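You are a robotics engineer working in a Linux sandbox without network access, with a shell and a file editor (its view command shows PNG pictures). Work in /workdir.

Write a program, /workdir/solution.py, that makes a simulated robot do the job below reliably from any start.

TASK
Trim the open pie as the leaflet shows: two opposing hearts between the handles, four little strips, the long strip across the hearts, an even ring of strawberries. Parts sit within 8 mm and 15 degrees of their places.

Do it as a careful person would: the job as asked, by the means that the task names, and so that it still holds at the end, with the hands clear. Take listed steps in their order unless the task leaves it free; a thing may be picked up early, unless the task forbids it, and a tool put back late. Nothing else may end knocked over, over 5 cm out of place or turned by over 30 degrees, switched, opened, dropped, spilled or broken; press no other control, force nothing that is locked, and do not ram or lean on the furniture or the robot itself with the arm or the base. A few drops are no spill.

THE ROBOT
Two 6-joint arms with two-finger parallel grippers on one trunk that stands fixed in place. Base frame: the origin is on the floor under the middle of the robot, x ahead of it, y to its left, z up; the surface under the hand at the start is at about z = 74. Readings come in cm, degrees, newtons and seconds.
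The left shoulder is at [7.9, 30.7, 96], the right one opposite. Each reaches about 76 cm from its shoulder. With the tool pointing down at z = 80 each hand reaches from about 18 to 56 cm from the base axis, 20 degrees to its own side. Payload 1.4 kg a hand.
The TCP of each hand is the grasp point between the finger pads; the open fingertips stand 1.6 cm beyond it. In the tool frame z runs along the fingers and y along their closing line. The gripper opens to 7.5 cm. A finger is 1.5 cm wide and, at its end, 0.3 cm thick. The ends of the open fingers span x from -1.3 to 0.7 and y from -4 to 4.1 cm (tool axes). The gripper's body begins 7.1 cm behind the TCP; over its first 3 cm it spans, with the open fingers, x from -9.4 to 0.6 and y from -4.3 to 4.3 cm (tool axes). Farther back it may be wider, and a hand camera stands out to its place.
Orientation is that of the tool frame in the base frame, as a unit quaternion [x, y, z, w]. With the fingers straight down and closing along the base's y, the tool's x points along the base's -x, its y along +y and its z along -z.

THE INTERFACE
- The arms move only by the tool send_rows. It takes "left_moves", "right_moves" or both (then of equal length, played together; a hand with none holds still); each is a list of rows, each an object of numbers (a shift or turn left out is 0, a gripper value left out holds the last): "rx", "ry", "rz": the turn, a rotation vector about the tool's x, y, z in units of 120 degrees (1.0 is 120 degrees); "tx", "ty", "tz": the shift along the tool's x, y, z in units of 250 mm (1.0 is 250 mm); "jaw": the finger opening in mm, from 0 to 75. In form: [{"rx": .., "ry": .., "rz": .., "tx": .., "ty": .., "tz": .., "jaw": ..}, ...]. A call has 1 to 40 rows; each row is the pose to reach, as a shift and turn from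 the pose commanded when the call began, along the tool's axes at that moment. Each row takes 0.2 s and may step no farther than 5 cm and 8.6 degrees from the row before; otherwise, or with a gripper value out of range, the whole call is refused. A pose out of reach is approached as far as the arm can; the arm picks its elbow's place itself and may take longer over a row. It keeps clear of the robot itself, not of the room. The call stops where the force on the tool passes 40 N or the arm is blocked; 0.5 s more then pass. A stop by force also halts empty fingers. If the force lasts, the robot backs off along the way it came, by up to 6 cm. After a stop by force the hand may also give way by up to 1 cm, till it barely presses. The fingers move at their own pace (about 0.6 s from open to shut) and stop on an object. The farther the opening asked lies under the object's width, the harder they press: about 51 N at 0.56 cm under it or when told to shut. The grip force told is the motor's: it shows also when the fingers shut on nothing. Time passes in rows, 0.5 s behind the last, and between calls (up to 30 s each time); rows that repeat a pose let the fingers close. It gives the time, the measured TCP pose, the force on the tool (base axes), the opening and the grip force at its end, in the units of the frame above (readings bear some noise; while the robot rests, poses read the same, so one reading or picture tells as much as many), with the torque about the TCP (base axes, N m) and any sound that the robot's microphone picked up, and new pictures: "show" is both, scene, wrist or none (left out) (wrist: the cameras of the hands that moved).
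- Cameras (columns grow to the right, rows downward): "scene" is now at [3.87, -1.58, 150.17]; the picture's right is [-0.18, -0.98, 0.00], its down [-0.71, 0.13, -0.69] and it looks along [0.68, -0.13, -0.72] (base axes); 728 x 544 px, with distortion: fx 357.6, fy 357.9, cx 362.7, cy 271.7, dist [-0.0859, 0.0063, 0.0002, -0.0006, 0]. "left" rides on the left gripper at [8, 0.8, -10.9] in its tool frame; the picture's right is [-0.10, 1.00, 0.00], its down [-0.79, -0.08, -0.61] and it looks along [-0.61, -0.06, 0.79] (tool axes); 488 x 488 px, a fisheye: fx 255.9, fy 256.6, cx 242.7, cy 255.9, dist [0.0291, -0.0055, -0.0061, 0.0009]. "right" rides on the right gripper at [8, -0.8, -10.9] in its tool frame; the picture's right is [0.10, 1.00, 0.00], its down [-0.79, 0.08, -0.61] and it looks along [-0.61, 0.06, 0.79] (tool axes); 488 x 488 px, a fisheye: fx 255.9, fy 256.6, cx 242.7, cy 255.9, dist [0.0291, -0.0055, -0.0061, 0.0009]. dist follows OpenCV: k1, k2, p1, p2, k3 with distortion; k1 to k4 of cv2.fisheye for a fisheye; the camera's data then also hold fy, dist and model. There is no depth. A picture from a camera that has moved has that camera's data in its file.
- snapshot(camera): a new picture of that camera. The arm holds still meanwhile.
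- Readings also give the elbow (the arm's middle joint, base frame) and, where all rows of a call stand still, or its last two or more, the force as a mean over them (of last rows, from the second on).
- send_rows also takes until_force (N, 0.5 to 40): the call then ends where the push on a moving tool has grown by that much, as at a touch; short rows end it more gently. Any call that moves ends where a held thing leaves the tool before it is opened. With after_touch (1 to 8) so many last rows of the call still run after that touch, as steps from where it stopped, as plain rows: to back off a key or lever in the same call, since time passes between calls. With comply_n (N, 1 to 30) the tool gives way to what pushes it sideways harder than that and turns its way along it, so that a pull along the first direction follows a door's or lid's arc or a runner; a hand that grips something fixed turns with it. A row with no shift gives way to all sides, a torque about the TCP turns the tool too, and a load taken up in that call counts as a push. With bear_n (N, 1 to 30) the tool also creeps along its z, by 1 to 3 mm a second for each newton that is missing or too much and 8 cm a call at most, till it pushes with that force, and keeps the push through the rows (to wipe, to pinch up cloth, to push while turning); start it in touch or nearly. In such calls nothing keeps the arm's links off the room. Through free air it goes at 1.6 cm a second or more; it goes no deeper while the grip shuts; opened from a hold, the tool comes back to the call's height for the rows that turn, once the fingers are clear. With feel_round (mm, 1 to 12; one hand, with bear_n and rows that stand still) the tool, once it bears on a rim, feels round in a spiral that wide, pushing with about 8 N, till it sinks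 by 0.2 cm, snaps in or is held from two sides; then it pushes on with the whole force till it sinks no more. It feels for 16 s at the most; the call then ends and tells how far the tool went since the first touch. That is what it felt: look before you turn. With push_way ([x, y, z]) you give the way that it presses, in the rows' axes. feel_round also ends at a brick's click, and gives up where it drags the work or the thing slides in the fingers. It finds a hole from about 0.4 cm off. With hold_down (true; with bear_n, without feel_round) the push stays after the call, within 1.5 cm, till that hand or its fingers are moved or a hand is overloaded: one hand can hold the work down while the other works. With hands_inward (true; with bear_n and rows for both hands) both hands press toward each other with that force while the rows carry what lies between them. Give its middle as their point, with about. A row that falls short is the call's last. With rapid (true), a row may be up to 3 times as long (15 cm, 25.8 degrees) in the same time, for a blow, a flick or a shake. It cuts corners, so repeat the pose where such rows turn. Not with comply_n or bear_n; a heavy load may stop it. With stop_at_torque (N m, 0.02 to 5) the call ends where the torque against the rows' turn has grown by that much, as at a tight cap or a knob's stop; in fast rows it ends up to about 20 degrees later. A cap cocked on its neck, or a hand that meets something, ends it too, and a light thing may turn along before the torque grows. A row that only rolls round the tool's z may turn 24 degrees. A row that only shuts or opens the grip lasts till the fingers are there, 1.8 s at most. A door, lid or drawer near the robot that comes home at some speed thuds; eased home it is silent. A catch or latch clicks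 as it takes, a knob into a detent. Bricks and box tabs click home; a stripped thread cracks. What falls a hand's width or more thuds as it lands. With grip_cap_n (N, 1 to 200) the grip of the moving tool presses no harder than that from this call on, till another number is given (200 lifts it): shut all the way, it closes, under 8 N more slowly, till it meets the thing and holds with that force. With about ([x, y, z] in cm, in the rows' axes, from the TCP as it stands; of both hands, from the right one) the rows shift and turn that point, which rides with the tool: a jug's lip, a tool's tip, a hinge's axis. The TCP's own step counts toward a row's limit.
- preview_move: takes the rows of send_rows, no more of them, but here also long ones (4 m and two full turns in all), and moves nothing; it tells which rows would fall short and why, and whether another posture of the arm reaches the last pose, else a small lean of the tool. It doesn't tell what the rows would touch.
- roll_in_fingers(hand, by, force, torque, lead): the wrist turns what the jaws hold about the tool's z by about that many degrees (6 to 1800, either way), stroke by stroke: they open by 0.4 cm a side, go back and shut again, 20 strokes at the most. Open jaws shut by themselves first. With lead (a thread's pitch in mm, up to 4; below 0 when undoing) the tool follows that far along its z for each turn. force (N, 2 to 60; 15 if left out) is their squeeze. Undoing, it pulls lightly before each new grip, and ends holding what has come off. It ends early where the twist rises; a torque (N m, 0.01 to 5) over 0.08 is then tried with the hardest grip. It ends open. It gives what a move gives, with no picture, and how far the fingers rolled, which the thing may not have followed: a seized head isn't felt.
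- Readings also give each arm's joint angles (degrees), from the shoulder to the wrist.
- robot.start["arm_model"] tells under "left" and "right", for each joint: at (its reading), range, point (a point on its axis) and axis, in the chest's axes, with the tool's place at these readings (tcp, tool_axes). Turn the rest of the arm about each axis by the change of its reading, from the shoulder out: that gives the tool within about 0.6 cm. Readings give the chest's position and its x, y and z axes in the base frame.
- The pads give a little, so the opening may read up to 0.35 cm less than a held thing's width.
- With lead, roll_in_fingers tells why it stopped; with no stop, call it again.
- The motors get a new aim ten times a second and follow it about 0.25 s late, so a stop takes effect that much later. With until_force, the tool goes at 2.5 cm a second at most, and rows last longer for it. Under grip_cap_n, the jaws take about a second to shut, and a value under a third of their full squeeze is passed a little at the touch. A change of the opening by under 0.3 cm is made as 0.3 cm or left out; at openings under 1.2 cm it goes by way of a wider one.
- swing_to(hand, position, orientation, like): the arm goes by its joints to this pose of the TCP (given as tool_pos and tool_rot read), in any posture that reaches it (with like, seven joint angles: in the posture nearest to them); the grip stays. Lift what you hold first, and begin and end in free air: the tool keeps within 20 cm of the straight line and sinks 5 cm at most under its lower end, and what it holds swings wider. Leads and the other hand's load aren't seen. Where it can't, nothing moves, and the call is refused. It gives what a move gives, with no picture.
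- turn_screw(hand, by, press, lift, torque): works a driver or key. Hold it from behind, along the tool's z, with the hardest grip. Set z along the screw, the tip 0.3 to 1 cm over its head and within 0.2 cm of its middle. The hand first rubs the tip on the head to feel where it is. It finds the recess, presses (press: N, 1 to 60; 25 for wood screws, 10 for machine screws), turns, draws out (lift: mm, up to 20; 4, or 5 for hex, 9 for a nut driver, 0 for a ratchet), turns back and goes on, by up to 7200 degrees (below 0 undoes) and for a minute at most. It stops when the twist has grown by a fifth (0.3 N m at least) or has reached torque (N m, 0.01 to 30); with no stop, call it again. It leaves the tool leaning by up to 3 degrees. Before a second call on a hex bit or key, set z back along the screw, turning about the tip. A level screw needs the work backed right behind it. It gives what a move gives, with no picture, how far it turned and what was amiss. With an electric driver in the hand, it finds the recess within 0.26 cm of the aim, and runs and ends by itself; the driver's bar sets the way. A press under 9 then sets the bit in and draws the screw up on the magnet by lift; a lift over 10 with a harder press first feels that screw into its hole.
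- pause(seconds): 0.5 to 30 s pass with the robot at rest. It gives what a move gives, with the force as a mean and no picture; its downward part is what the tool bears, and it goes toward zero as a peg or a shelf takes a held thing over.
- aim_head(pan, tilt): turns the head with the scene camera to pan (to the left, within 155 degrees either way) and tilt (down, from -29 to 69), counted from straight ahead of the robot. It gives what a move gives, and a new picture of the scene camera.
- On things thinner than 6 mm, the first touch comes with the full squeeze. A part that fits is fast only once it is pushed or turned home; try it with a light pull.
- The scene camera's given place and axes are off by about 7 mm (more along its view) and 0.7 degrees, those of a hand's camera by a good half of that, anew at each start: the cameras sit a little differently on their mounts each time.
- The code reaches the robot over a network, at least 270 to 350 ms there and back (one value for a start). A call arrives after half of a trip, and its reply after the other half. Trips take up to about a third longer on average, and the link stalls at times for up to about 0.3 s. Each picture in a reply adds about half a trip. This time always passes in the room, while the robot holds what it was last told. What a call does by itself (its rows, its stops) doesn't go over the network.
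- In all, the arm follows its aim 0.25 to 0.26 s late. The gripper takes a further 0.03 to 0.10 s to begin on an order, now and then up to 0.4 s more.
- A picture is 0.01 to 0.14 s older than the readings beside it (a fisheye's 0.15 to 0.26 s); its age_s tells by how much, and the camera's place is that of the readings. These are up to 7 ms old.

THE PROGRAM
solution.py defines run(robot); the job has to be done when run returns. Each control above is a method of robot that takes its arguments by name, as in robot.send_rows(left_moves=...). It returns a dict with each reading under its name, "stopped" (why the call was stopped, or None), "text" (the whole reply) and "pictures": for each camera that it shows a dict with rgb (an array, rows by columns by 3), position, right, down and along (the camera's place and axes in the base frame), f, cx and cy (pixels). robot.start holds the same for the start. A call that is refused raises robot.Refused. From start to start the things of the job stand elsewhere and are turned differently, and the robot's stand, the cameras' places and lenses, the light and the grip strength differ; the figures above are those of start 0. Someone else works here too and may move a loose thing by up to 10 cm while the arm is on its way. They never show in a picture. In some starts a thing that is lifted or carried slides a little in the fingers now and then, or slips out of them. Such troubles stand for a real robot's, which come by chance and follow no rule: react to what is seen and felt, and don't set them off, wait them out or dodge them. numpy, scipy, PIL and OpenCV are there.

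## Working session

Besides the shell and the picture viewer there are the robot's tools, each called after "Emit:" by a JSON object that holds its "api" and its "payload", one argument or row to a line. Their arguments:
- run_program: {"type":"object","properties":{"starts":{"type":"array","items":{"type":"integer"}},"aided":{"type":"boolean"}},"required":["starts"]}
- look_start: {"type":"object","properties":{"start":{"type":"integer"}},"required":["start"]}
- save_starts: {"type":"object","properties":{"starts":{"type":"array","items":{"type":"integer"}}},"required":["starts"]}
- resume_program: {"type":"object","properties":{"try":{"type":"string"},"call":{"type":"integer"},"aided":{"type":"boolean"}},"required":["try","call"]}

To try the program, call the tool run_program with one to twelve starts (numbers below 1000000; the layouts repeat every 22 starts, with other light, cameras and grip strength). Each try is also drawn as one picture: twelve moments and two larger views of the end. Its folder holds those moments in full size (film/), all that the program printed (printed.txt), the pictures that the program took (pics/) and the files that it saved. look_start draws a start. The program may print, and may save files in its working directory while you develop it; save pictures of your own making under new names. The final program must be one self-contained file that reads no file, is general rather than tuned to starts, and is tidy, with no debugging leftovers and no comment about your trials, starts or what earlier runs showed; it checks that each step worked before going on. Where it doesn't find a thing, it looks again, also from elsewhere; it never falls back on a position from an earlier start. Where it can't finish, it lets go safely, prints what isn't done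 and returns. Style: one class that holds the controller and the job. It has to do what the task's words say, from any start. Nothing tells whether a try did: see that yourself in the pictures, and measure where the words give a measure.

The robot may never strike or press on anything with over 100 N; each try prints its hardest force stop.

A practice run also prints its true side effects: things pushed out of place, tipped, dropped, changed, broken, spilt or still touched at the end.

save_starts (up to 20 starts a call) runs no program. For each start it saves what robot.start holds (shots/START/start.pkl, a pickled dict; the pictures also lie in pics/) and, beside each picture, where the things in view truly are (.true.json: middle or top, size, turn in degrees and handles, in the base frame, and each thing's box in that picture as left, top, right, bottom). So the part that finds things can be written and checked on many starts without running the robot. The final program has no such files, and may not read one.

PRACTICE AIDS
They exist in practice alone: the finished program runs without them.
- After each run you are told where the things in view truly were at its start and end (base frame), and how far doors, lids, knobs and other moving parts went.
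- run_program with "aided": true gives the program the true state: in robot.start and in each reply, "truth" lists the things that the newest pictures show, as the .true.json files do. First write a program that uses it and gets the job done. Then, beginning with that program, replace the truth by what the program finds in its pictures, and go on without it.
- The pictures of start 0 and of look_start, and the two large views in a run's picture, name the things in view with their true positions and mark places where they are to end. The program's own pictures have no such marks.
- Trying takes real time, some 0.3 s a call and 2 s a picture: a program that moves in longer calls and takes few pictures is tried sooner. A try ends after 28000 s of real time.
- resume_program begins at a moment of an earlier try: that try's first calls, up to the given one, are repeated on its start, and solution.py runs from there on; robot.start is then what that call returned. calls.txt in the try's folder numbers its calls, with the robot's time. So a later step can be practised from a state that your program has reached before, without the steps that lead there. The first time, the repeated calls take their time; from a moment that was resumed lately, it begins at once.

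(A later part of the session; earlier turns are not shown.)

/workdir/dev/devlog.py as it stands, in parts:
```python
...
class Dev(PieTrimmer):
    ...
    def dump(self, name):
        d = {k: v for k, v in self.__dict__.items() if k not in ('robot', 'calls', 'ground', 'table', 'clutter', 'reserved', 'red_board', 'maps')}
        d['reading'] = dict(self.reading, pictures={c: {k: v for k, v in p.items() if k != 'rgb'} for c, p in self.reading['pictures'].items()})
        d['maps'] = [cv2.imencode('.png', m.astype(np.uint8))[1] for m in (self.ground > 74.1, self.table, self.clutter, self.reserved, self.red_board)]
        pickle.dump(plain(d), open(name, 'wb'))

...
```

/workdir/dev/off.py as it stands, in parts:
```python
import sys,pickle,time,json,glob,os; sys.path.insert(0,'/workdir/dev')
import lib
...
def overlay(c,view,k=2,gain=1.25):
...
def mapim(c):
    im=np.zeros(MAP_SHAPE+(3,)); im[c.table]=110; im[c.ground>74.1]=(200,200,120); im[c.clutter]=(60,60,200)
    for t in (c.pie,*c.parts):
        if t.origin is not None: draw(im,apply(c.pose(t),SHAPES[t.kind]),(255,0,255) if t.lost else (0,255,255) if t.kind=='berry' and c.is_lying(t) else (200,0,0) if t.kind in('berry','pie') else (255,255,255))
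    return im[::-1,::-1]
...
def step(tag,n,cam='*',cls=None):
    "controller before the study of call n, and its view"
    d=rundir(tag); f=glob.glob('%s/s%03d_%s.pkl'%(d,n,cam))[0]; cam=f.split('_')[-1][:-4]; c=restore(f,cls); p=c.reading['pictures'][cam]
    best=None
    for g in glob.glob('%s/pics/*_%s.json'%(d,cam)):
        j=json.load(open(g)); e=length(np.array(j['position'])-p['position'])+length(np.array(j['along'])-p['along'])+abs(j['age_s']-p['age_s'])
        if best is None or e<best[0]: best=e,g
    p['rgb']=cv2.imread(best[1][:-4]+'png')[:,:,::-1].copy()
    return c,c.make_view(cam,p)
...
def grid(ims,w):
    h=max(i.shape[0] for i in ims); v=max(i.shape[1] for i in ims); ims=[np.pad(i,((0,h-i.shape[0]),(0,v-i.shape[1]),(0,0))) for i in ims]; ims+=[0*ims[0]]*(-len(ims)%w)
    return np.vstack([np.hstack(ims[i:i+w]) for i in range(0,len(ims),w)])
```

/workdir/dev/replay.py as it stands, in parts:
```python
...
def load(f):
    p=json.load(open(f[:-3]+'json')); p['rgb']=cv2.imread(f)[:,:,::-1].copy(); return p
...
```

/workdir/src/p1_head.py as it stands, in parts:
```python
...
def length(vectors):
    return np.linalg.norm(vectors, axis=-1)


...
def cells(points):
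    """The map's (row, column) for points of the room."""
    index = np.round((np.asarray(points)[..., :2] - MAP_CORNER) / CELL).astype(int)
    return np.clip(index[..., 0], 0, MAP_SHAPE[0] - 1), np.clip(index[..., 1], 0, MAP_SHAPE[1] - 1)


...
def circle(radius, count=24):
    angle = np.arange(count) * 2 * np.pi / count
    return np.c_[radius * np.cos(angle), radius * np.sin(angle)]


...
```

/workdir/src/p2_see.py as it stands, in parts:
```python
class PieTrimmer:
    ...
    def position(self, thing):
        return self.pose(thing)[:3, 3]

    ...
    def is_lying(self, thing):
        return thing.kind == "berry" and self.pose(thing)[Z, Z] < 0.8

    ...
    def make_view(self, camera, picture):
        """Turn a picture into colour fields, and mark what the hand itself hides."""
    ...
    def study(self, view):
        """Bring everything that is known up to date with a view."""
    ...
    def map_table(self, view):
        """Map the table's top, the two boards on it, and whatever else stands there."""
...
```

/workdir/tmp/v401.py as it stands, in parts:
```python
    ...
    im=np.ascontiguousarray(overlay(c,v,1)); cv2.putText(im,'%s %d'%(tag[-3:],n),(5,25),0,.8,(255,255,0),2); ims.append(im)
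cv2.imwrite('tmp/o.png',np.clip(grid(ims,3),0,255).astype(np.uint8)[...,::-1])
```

Emit:
{"api": "save_starts", "payload": {
  "starts": [2020,2021,2022,2023,2024,2025,2026,2027,2028,2029,2030,2031,2032,2033,2034,2035,2036,2037,2038,2039]
}}

```text
shots/2020: start.pkl, pics/000_scene.true.json, pics/000_right.true.json, pics/000_left.true.json
shots/2021: start.pkl, pics/000_scene.true.json, pics/000_right.true.json, pics/000_left.true.json
shots/2022: start.pkl, pics/000_scene.true.json, pics/000_right.true.json, pics/000_left.true.json
shots/2023: start.pkl, pics/000_scene.true.json, pics/000_right.true.json, pics/000_left.true.json
shots/2024: start.pkl, pics/000_scene.true.json, pics/000_right.true.json, pics/000_left.true.json
shots/2025: start.pkl, pics/000_scene.true.json, pics/000_right.true.json, pics/000_left.true.json
shots/2026: start.pkl, pics/000_scene.true.json, pics/000_right.true.json, pics/000_left.true.json
shots/2027: start.pkl, pics/000_scene.true.json, pics/000_right.true.json, pics/000_left.true.json
shots/2028: start.pkl, pics/000_scene.true.json, pics/000_right.true.json, pics/000_left.true.json
shots/2029: start.pkl, pics/000_scene.true.json, pics/000_right.true.json, pics/000_left.true.json
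shots/2030: start.pkl, pics/000_scene.true.json, pics/000_right.true.json, pics/000_left.true.json
shots/2031: start.pkl, pics/000_scene.true.json, pics/000_right.true.json, pics/000_left.true.json
shots/2032: start.pkl, pics/000_scene.true.json, pics/000_right.true.json, pics/000_left.true.json
shots/2033: start.pkl, pics/000_scene.true.json, pics/000_right.true.json, pics/000_left.true.json
shots/2034: start.pkl, pics/000_scene.true.json, pics/000_right.true.json, pics/000_left.true.json
shots/2035: start.pkl, pics/000_scene.true.json, pics/000_right.true.json, pics/000_left.true.json
shots/2036: start.pkl, pics/000_scene.true.json, pics/000_right.true.json, pics/000_left.true.json
shots/2037: start.pkl, pics/000_scene.true.json, pics/000_right.true.json, pics/000_left.true.json
shots/2038: start.pkl, pics/000_scene.true.json, pics/000_right.true.json, pics/000_left.true.json
shots/2039: start.pkl, pics/000_scene.true.json, pics/000_right.true.json, pics/000_left.true.json
```

Emit:
{"api": "save_starts", "payload": {
  "starts": [2040,2041,2042,2043,2044,2045,2046,2047,2048,2049,2050,2051,2052,2053,2054,2055,2056,2057,2058,2059]
}}

```text
shots/2040: start.pkl, pics/000_scene.true.json, pics/000_right.true.json, pics/000_left.true.json
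shots/2041: start.pkl, pics/000_scene.true.json, pics/000_right.true.json, pics/000_left.true.json
shots/2042: start.pkl, pics/000_scene.true.json, pics/000_right.true.json, pics/000_left.true.json
shots/2043: start.pkl, pics/000_scene.true.json, pics/000_right.true.json, pics/000_left.true.json
shots/2044: start.pkl, pics/000_scene.true.json, pics/000_right.true.json, pics/000_left.true.json
shots/2045: start.pkl, pics/000_scene.true.json, pics/000_right.true.json, pics/000_left.true.json
shots/2046: start.pkl, pics/000_scene.true.json, pics/000_right.true.json, pics/000_left.true.json
shots/2047: start.pkl, pics/000_scene.true.json, pics/000_right.true.json, pics/000_left.true.json
shots/2048: start.pkl, pics/000_scene.true.json, pics/000_right.true.json, pics/000_left.true.json
shots/2049: start.pkl, pics/000_scene.true.json, pics/000_right.true.json, pics/000_left.true.json
shots/2050: start.pkl, pics/000_scene.true.json, pics/000_right.true.json, pics/000_left.true.json
shots/2051: start.pkl, pics/000_scene.true.json, pics/000_right.true.json, pics/000_left.true.json
shots/2052: start.pkl, pics/000_scene.true.json, pics/000_right.true.json, pics/000_left.true.json
shots/2053: start.pkl, pics/000_scene.true.json, pics/000_right.true.json, pics/000_left.true.json
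shots/2054: start.pkl, pics/000_scene.true.json, pics/000_right.true.json, pics/000_left.true.json
shots/2055: start.pkl, pics/000_scene.true.json, pics/000_right.true.json, pics/000_left.true.json
shots/2056: start.pkl, pics/000_scene.true.json, pics/000_right.true.json, pics/000_left.true.json
shots/2057: start.pkl, pics/000_scene.true.json, pics/000_right.true.json, pics/000_left.true.json
shots/2058: start.pkl, pics/000_scene.true.json, pics/000_right.true.json, pics/000_left.true.json
shots/2059: start.pkl, pics/000_scene.true.json, pics/000_right.true.json, pics/000_left.true.json
```

Emit:
{"api": "save_starts", "payload": {
  "starts": [2060,2061,2062,2063,2064,2065,2066,2067,2068,2069,2070,2071,2072,2073,2074,2075,2076,2077,2078,2079]
}}

```text
shots/2060: start.pkl, pics/000_scene.true.json, pics/000_right.true.json, pics/000_left.true.json
shots/2061: start.pkl, pics/000_scene.true.json, pics/000_right.true.json, pics/000_left.true.json
shots/2062: start.pkl, pics/000_scene.true.json, pics/000_right.true.json, pics/000_left.true.json
shots/2063: start.pkl, pics/000_scene.true.json, pics/000_right.true.json, pics/000_left.true.json
shots/2064: start.pkl, pics/000_scene.true.json, pics/000_right.true.json, pics/000_left.true.json
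shots/2065: start.pkl, pics/000_scene.true.json, pics/000_right.true.json, pics/000_left.true.json
shots/2066: start.pkl, pics/000_scene.true.json, pics/000_right.true.json, pics/000_left.true.json
shots/2067: start.pkl, pics/000_scene.true.json, pics/000_right.true.json, pics/000_left.true.json
shots/2068: start.pkl, pics/000_scene.true.json, pics/000_right.true.json, pics/000_left.true.json
shots/2069: start.pkl, pics/000_scene.true.json, pics/000_right.true.json, pics/000_left.true.json
shots/2070: start.pkl, pics/000_scene.true.json, pics/000_right.true.json, pics/000_left.true.json
shots/2071: start.pkl, pics/000_scene.true.json, pics/000_right.true.json, pics/000_left.true.json
shots/2072: start.pkl, pics/000_scene.true.json, pics/000_right.true.json, pics/000_left.true.json
shots/2073: start.pkl, pics/000_scene.true.json, pics/000_right.true.json, pics/000_left.true.json
shots/2074: start.pkl, pics/000_scene.true.json, pics/000_right.true.json, pics/000_left.true.json
shots/2075: start.pkl, pics/000_scene.true.json, pics/000_right.true.json, pics/000_left.true.json
shots/2076: start.pkl, pics/000_scene.true.json, pics/000_right.true.json, pics/000_left.true.json
shots/2077: start.pkl, pics/000_scene.true.json, pics/000_right.true.json, pics/000_left.true.json
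shots/2078: start.pkl, pics/000_scene.true.json, pics/000_right.true.json, pics/000_left.true.json
shots/2079: start.pkl, pics/000_scene.true.json, pics/000_right.true.json, pics/000_left.true.json
```

Emit:
{"api": "save_starts", "payload": {
  "starts": [2080,2081,2082,2083,2084,2085,2086,2087,2088,2089,2090,2091,2092,2093,2094,2095,2096,2097,2098,2099]
}}

```text
shots/2080: start.pkl, pics/000_scene.true.json, pics/000_right.true.json, pics/000_left.true.json
shots/2081: start.pkl, pics/000_scene.true.json, pics/000_right.true.json, pics/000_left.true.json
shots/2082: start.pkl, pics/000_scene.true.json, pics/000_right.true.json, pics/000_left.true.json
shots/2083: start.pkl, pics/000_scene.true.json, pics/000_right.true.json, pics/000_left.true.json
shots/2084: start.pkl, pics/000_scene.true.json, pics/000_right.true.json, pics/000_left.true.json
shots/2085: start.pkl, pics/000_scene.true.json, pics/000_right.true.json, pics/000_left.true.json
shots/2086: start.pkl, pics/000_scene.true.json, pics/000_right.true.json, pics/000_left.true.json
shots/2087: start.pkl, pics/000_scene.true.json, pics/000_right.true.json, pics/000_left.true.json
shots/2088: start.pkl, pics/000_scene.true.json, pics/000_right.true.json, pics/000_left.true.json
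shots/2089: start.pkl, pics/000_scene.true.json, pics/000_right.true.json, pics/000_left.true.json
shots/2090: start.pkl, pics/000_scene.true.json, pics/000_right.true.json, pics/000_left.true.json
shots/2091: start.pkl, pics/000_scene.true.json, pics/000_right.true.json, pics/000_left.true.json
shots/2092: start.pkl, pics/000_scene.true.json, pics/000_right.true.json, pics/000_left.true.json
shots/2093: start.pkl, pics/000_scene.true.json, pics/000_right.true.json, pics/000_left.true.json
shots/2094: start.pkl, pics/000_scene.true.json, pics/000_right.true.json, pics/000_left.true.json
shots/2095: start.pkl, pics/000_scene.true.json, pics/000_right.true.json, pics/000_left.true.json
shots/2096: start.pkl, pics/000_scene.true.json, pics/000_right.true.json, pics/000_left.true.json
shots/2097: start.pkl, pics/000_scene.true.json, pics/000_right.true.json, pics/000_left.true.json
shots/2098: start.pkl, pics/000_scene.true.json, pics/000_right.true.json, pics/000_left.true.json
shots/2099: start.pkl, pics/000_scene.true.json, pics/000_right.true.json, pics/000_left.true.json
```

```bash
cd /workdir && cat > tmp/light.py <<'E'
import sys; sys.path.insert(0,'/workdir/dev')
from off import *
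ims=[]
for s in range(int(sys.argv[1]),int(sys.argv[2])):
    st=lib.load(s); im=st['pictures']['scene']['rgb'][120:440,60:700]
    im=cv2.resize(np.ascontiguousarray(im),None,fx=.4,fy=.4,interpolation=cv2.INTER_AREA); cv2.putText(im,str(s),(3,14),0,.45,(255,255,0),1); ims.append(im)
cv2.imwrite('tmp/o.png',grid(ims,8)[...,::-1])
E
python tmp/light.py 2000 2100
```

```text
(no output)
```

View /workdir/tmp/o.png

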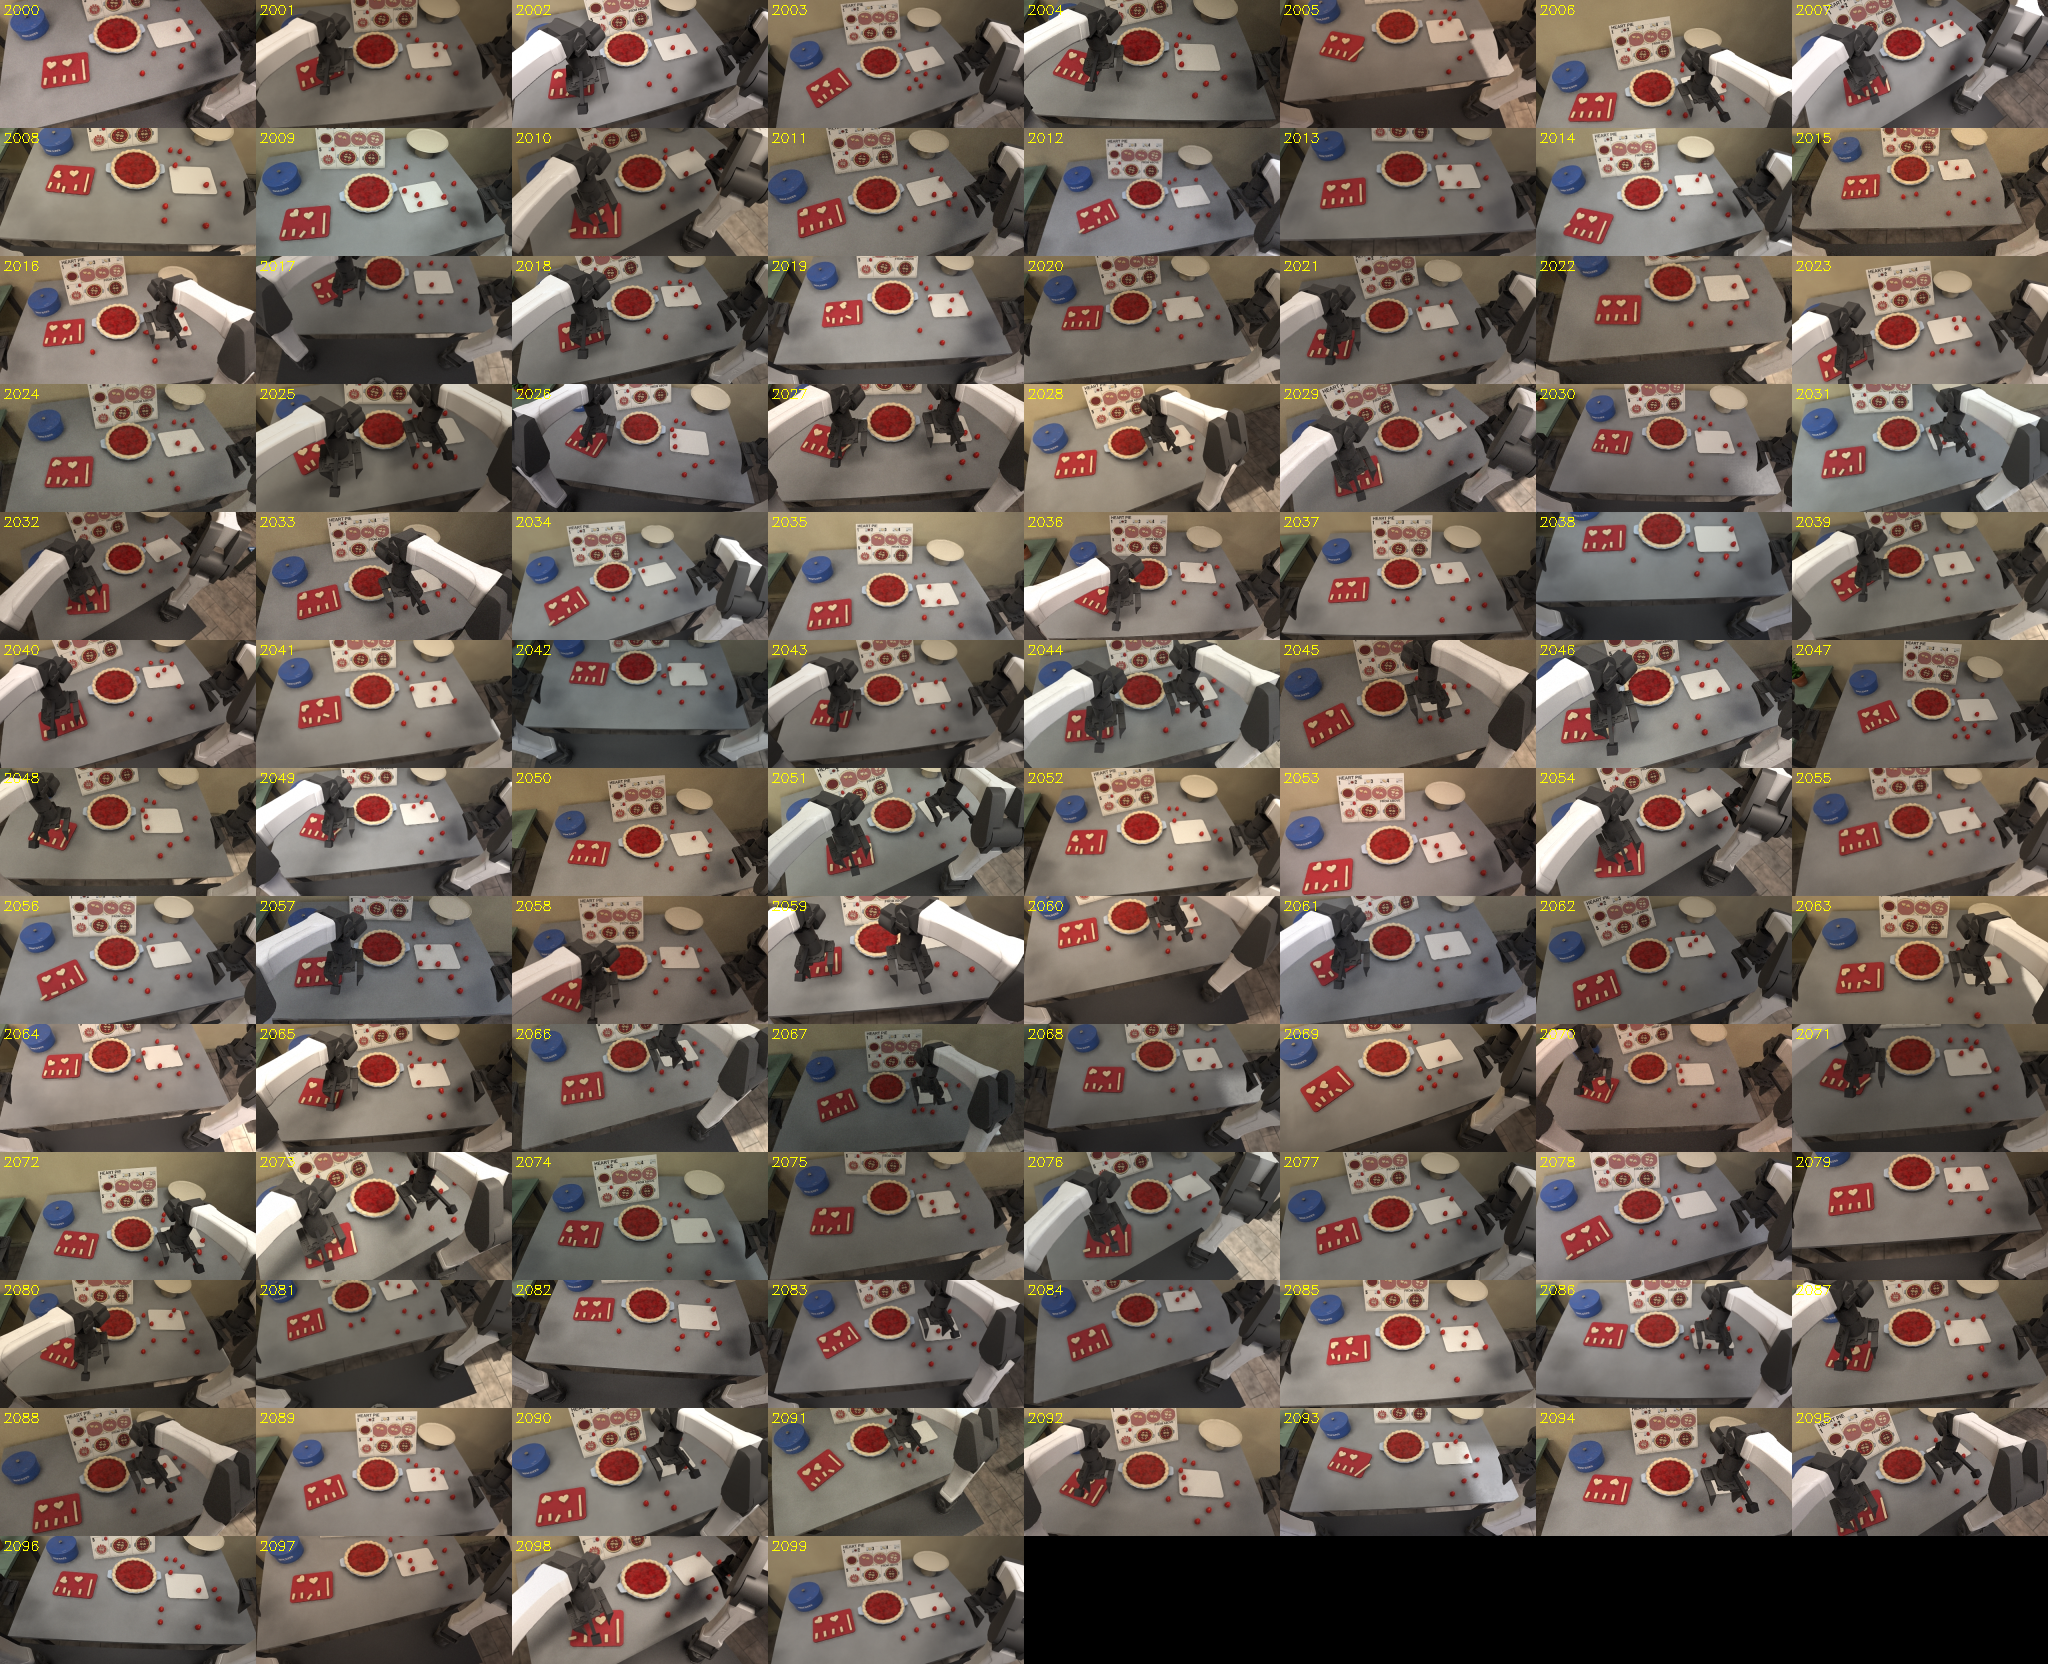

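```bash
cd /workdir && python - <<'E'
import json
j=json.load(open('shots/2005/pics/000_scene.true.json'))
for t in j['things']: print({k:v for k,v in t.items()})
E
```

```text
{'name': 'thick pastry heart', 'centre': [57.8, 35.4, 75.2], 'size': [5.0, 4.2, 0.8], 'yaw': -117.0, 'tilt': 0, 'foot_top_z': [74.8, 75.6], 'box': [185, 209, 205, 225]}
{'name': 'thick pastry heart', 'centre': [55.0, 27.5, 75.2], 'size': [5.0, 4.2, 0.8], 'yaw': -101.0, 'tilt': 0, 'foot_top_z': [74.8, 75.6], 'box': [215, 215, 236, 231]}
{'name': 'little pastry strip', 'centre': [50.5, 40.6, 75.2], 'size': [3.6, 1.4, 0.8], 'yaw': -23.0, 'tilt': 0, 'foot_top_z': [74.8, 75.6], 'box': [162, 237, 175, 252]}
{'name': 'little pastry strip', 'centre': [48.9, 36.2, 75.2], 'size': [3.6, 1.4, 0.8], 'yaw': -15.0, 'tilt': 0, 'foot_top_z': [74.8, 75.6], 'box': [180, 241, 192, 255]}
{'name': 'little pastry strip', 'centre': [47.4, 31.7, 75.2], 'size': [3.6, 1.4, 0.8], 'yaw': -23.0, 'tilt': 0, 'foot_top_z': [74.8, 75.6], 'box': [198, 245, 211, 259]}
{'name': 'little pastry strip', 'centre': [45.8, 27.3, 75.2], 'size': [3.6, 1.4, 0.8], 'yaw': -15.0, 'tilt': 0, 'foot_top_z': [74.8, 75.6], 'box': [217, 249, 228, 263]}
{'name': 'long pastry strip', 'centre': [45.5, 20.7, 75.2], 'size': [11.6, 1.1, 0.8], 'yaw': 133.0, 'tilt': 0, 'foot_top_z': [74.8, 75.6], 'box': [230, 236, 271, 273]}
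{'name': 'hulled strawberry', 'centre': [52.1, -44.5, 76.5], 'size': [2.8, 2.8, 3.4], 'yaw': -139.0, 'tilt': 0, 'foot_top_z': [74.8, 78.2], 'box': [506, 196, 519, 210]}
{'name': 'hulled strawberry', 'centre': [71.8, -39.6, 75.7], 'size': [2.8, 2.8, 3.4], 'yaw': 129.0, 'tilt': 0, 'foot_top_z': [74.0, 77.4], 'box': [467, 142, 478, 156]}
{'name': 'hulled strawberry', 'centre': [64.5, -40.4, 76.5], 'size': [2.8, 2.8, 3.4], 'yaw': -166.0, 'tilt': 0, 'foot_top_z': [74.8, 78.2], 'box': [478, 161, 490, 174]}
{'name': 'hulled strawberry', 'centre': [72.3, -29.7, 75.7], 'size': [2.8, 2.8, 3.4], 'yaw': -141.0, 'tilt': 0, 'foot_top_z': [74.0, 77.4], 'box': [433, 144, 443, 157]}
{'name': 'hulled strawberry', 'centre': [28.1, -29.7, 75.7], 'size': [2.8, 2.8, 3.4], 'yaw': -14.0, 'tilt': 0, 'foot_top_z': [74.0, 77.4], 'box': [475, 293, 488, 307]}
{'name': 'hulled strawberry', 'centre': [49.7, -51.3, 75.7], 'size': [2.8, 2.8, 3.4], 'yaw': -38.0, 'tilt': 0, 'foot_top_z': [74.0, 77.4], 'box': [533, 204, 546, 218]}
{'name': 'hulled strawberry', 'centre': [38.8, -46.8, 75.7], 'size': [2.8, 2.8, 3.4], 'yaw': -65.0, 'tilt': 0, 'foot_top_z': [74.0, 77.4], 'box': [531, 243, 545, 256]}
{'name': 'hulled strawberry', 'centre': [61.2, -33.6, 76.5], 'size': [2.8, 2.8, 3.4], 'yaw': -80.0, 'tilt': 0, 'foot_top_z': [74.8, 78.2], 'box': [457, 172, 469, 185]}
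{'name': 'hulled strawberry', 'centre': [35.5, -38.4, 75.7], 'size': [2.8, 2.8, 3.4], 'yaw': -142.0, 'tilt': 0, 'foot_top_z': [74.0, 77.4], 'box': [502, 258, 516, 273]}
```

```bash
cd /workdir && cat > tmp/light2.py <<'E'
import sys; sys.path.insert(0,'/workdir/dev')
from off import *
NAME = {'thick pastry heart': 'heart', 'little pastry strip': 'little strip', 'long pastry strip': 'long strip', 'hulled strawberry': 'berry'}
class R: pass
for s in range(int(sys.argv[1]),int(sys.argv[2])):
    st=lib.load(s); r=R(); r.start=st; c=PieTrimmer(r)
    T=[t for t in json.load(open(f'shots/{s}/pics/000_scene.true.json'))['things'] if t['name'] in NAME]
    v=c.make_view('scene',st['pictures']['scene'])
    try: c.map_table(v)
    except Trouble as e: print(s,'TROUBLE',e); continue
    c.study(v)
    found=[p for p in c.parts if not p.lost]
    miss=[t for t in T if not any(p.kind==NAME[t['name']] and length(c.position(p)[:2]-t['centre'][:2])<4 for p in found)]
    extra=[p for p in found if not any(p.kind==NAME[t['name']] and length(c.position(p)[:2]-t['centre'][:2])<4 for t in T)]
    wrongfloor=[t['centre'] for t in T if np.ptp(c.ground[cells(np.array(t['centre'][:2])+circle(3.5))])==0 and abs(c.ground[cells(np.array(t['centre']))]-t['foot_top_z'][0])>.3]
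    incl=[t['centre'] for t in T if c.clutter[cells(np.array(t['centre'][:2])+circle(2.0))].any()]
    print(s,'pie',not c.pie.lost,'truth',len(T),'found',len(found),'miss',''.join(t['name'].split()[-1][:3][-1] for t in miss),'extra',[(p.kind[:2],*c.position(p)[:2].round().astype(int).tolist()) for p in extra],'floor',len(wrongfloor),'inclutter',len(incl),'lying',sum(c.is_lying(p) for p in found),flush=True)
    pickle.dump((np.clip(overlay(c,v,1),0,255).astype(np.uint8),mapim(c).astype(np.uint8)),open(f'/tmp/l{s}.pkl','wb'))
E
(OMP_NUM_THREADS=1 python tmp/light2.py 2000 2050 > tmp/c0.txt 2>&1 &) ; OMP_NUM_THREADS=1 timeout 570 python tmp/light2.py 2050 2100 > tmp/c1.txt 2>&1; sleep 12; cat tmp/c0.txt tmp/c1.txt | grep -vE "pie True truth 16 found 17 miss  extra \[\('be', [-0-9]+, [-0-9]+\)\] floor 0 inclutter 0 lying 0" | cut -c1-150; cat tmp/c0.txt tmp/c1.txt | wc -l
```

```text
2000 pie True truth 16 found 17 miss  extra [('be', 73, -59)] floor 1 inclutter 0 lying 2
2001 pie True truth 16 found 13 miss arrr extra [('be', 42, -48)] floor 0 inclutter 0 lying 0
2002 pie True truth 16 found 14 miss arrr extra [('li', 42, 10), ('be', 71, -35)] floor 0 inclutter 0 lying 0
2003 pie True truth 16 found 17 miss  extra [('be', 43, -40)] floor 2 inclutter 0 lying 2
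2004 pie True truth 16 found 15 miss ar extra [('be', 63, -16)] floor 0 inclutter 0 lying 0
2005 pie True truth 16 found 17 miss  extra [('be', 70, -48)] floor 0 inclutter 1 lying 0
2006 pie True truth 16 found 13 miss rrrr extra [('be', 39, -27)] floor 3 inclutter 7 lying 0
2007 pie True truth 16 found 14 miss aarr extra [('li', 38, -9), ('be', 43, -66)] floor 0 inclutter 0 lying 0
2010 pie True truth 16 found 13 miss aarr extra [('be', 43, -81)] floor 0 inclutter 0 lying 0
2011 pie True truth 16 found 17 miss  extra [('be', 48, -57)] floor 0 inclutter 0 lying 1
2013 pie True truth 16 found 17 miss  extra [('be', 47, -24)] floor 1 inclutter 0 lying 1
2014 pie True truth 16 found 17 miss  extra [('be', 47, -27)] floor 1 inclutter 0 lying 2
2016 pie True truth 16 found 15 miss rr extra [('be', 53, -21)] floor 3 inclutter 4 lying 1
2017 pie True truth 16 found 13 miss arrr extra [('be', 45, -17)] floor 0 inclutter 0 lying 0
2018 pie True truth 16 found 15 miss arr extra [('li', 46, 8), ('be', 42, -19)] floor 0 inclutter 0 lying 3
2020 pie True truth 16 found 17 miss  extra [('be', 49, -53)] floor 0 inclutter 0 lying 1
2021 pie True truth 16 found 15 miss ar extra [('be', 45, -52)] floor 1 inclutter 0 lying 1
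2022 pie True truth 16 found 17 miss  extra [('be', 71, -59)] floor 1 inclutter 0 lying 2
2023 pie True truth 16 found 13 miss arrr extra [('be', 41, -49)] floor 0 inclutter 0 lying 0
2025 pie True truth 16 found 11 miss rrrrr extra [] floor 4 inclutter 6 lying 1
2026 pie True truth 16 found 15 miss aar extra [('li', 56, 44), ('be', 64, -16)] floor 0 inclutter 0 lying 0
2027 pie True truth 16 found 11 miss arrrr extra [] floor 3 inclutter 5 lying 0
2028 pie False truth 16 found 13 miss rrrr extra [('be', 41, -27)] floor 3 inclutter 3 lying 1
2029 pie True truth 16 found 13 miss aar extra [('be', 42, -64)] floor 0 inclutter 0 lying 0
2031 pie True truth 16 found 12 miss rrrr extra [] floor 3 inclutter 4 lying 0
2032 pie True truth 16 found 13 miss ar extra [] floor 0 inclutter 0 lying 0
2033 pie False truth 16 found 14 miss rrr extra [('be', 47, -58)] floor 3 inclutter 2 lying 1
2035 pie True truth 16 found 17 miss  extra [('be', 46, -24)] floor 0 inclutter 0 lying 1
2036 pie False truth 16 found 15 miss arr extra [('li', 37, 21), ('be', 46, -28)] floor 0 inclutter 0 lying 2
2038 pie True truth 16 found 17 miss  extra [('be', 53, -20)] floor 1 inclutter 0 lying 2
2039 pie True truth 16 found 15 miss rr extra [('be', 45, -18)] floor 0 inclutter 0 lying 0
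2040 pie True truth 16 found 14 miss aarr extra [('li', 45, 7), ('be', 41, -19)] floor 3 inclutter 0 lying 3
2042 pie True truth 16 found 17 miss  extra [('be', 47, -54)] floor 1 inclutter 0 lying 1
2043 pie True truth 16 found 15 miss ar extra [('be', 43, -51)] floor 0 inclutter 0 lying 1
2044 pie True truth 16 found 12 miss arrr extra [] floor 3 inclutter 5 lying 2
2045 pie True truth 16 found 13 miss rrrr extra [('be', 41, -49)] floor 3 inclutter 7 lying 1
2046 pie True truth 16 found 15 miss arr extra [('li', 42, 10), ('be', 72, -35)] floor 0 inclutter 0 lying 0
2047 pie True truth 16 found 17 miss  extra [('be', 44, -40)] floor 1 inclutter 0 lying 2
2048 pie True truth 16 found 13 miss aarr extra [('be', 62, -14)] floor 0 inclutter 0 lying 0
2049 pie True truth 16 found 16 miss a extra [('be', 71, -45)] floor 0 inclutter 0 lying 0
2050 pie True truth 16 found 17 miss  extra [('be', 40, -27)] floor 1 inclutter 0 lying 1
2051 pie True truth 16 found 10 miss aarrrr extra [] floor 2 inclutter 4 lying 0
2054 pie True truth 16 found 13 miss aarr extra [('be', 43, -82)] floor 0 inclutter 0 lying 0
2055 pie True truth 16 found 17 miss  extra [('be', 48, -57)] floor 1 inclutter 0 lying 1
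2057 pie True truth 16 found 15 miss rr extra [('be', 47, -24)] floor 1 inclutter 0 lying 1
2058 pie False truth 16 found 14 miss arr extra [('be', 48, -26)] floor 2 inclutter 0 lying 2
2059 pie False truth 16 found 8 miss aarrrrrrr extra [('be', 41, -48)] floor 3 inclutter 2 lying 0
2060 pie True truth 16 found 16 miss r extra [('be', 54, -21)] floor 3 inclutter 5 lying 1
2061 pie True truth 16 found 13 miss arrr extra [('be', 46, -18)] floor 0 inclutter 0 lying 0
2062 pie True truth 16 found 17 miss  extra [('be', 41, -19)] floor 1 inclutter 0 lying 4
2063 pie True truth 16 found 12 miss rrrr extra [] floor 4 inclutter 4 lying 0
2064 pie True truth 16 found 17 miss  extra [('be', 46, -53)] floor 1 inclutter 0 lying 1
2065 pie True truth 16 found 15 miss ar extra [('be', 43, -52)] floor 0 inclutter 0 lying 1
2066 pie True truth 16 found 14 miss rrr extra [('be', 73, -59)] floor 3 inclutter 6 lying 2
2067 pie True truth 16 found 14 miss rrr extra [('be', 43, -47)] floor 3 inclutter 5 lying 0
2069 pie True truth 16 found 17 miss  extra [('be', 45, -40)] floor 0 inclutter 0 lying 2
2070 pie True truth 16 found 15 miss ar extra [('be', 64, -16)] floor 0 inclutter 0 lying 0
2071 pie True truth 16 found 16 miss a extra [('be', 70, -45)] floor 0 inclutter 0 lying 0
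2072 pie True truth 16 found 14 miss rrr extra [('be', 40, -27)] floor 3 inclutter 5 lying 1
2073 pie True truth 16 found 10 miss aarrrr extra [] floor 2 inclutter 4 lying 0
2076 pie True truth 16 found 12 miss aarr extra [] floor 0 inclutter 0 lying 0
2077 pie True truth 16 found 17 miss  extra [('be', 49, -58)] floor 1 inclutter 0 lying 1
2079 pie True truth 16 found 17 miss  extra [('be', 47, -24)] floor 1 inclutter 0 lying 1
2080 pie False truth 16 found 15 miss ar extra [('be', 47, -27)] floor 2 inclutter 0 lying 2
2082 pie True truth 16 found 17 miss  extra [('be', 52, -20)] floor 0 inclutter 0 lying 2
2083 pie True truth 16 found 15 miss rr extra [('be', 44, -18)] floor 0 inclutter 2 lying 0
2084 pie True truth 16 found 17 miss  extra [('be', 42, -18)] floor 2 inclutter 0 lying 3
2086 pie True truth 16 found 16 miss r extra [('be', 49, -53)] floor 4 inclutter 6 lying 3
2087 pie True truth 16 found 15 miss a extra [('be', 43, -53)] floor 0 inclutter 0 lying 1
2088 pie True truth 16 found 15 miss r extra [] floor 3 inclutter 6 lying 2
2090 pie True truth 16 found 12 miss rrrrr extra [('be', 71, -35)] floor 2 inclutter 5 lying 1
2091 pie True truth 16 found 14 miss rr extra [] floor 3 inclutter 6 lying 1
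2092 pie True truth 16 found 15 miss aar extra [('li', 56, 44), ('be', 64, -16)] floor 0 inclutter 0 lying 0
2094 pie True truth 16 found 14 miss rrr extra [('be', 40, -27)] floor 3 inclutter 5 lying 0
2095 pie True truth 16 found 8 miss aarrrrrr extra [] floor 2 inclutter 4 lying 0
2098 pie True truth 16 found 15 miss arr extra [('he', 74, 45), ('be', 42, -82)] floor 0 inclutter 1 lying 0
2099 pie True truth 16 found 17 miss  extra [('be', 50, -57)] floor 1 inclutter 0 lying 1
100
```

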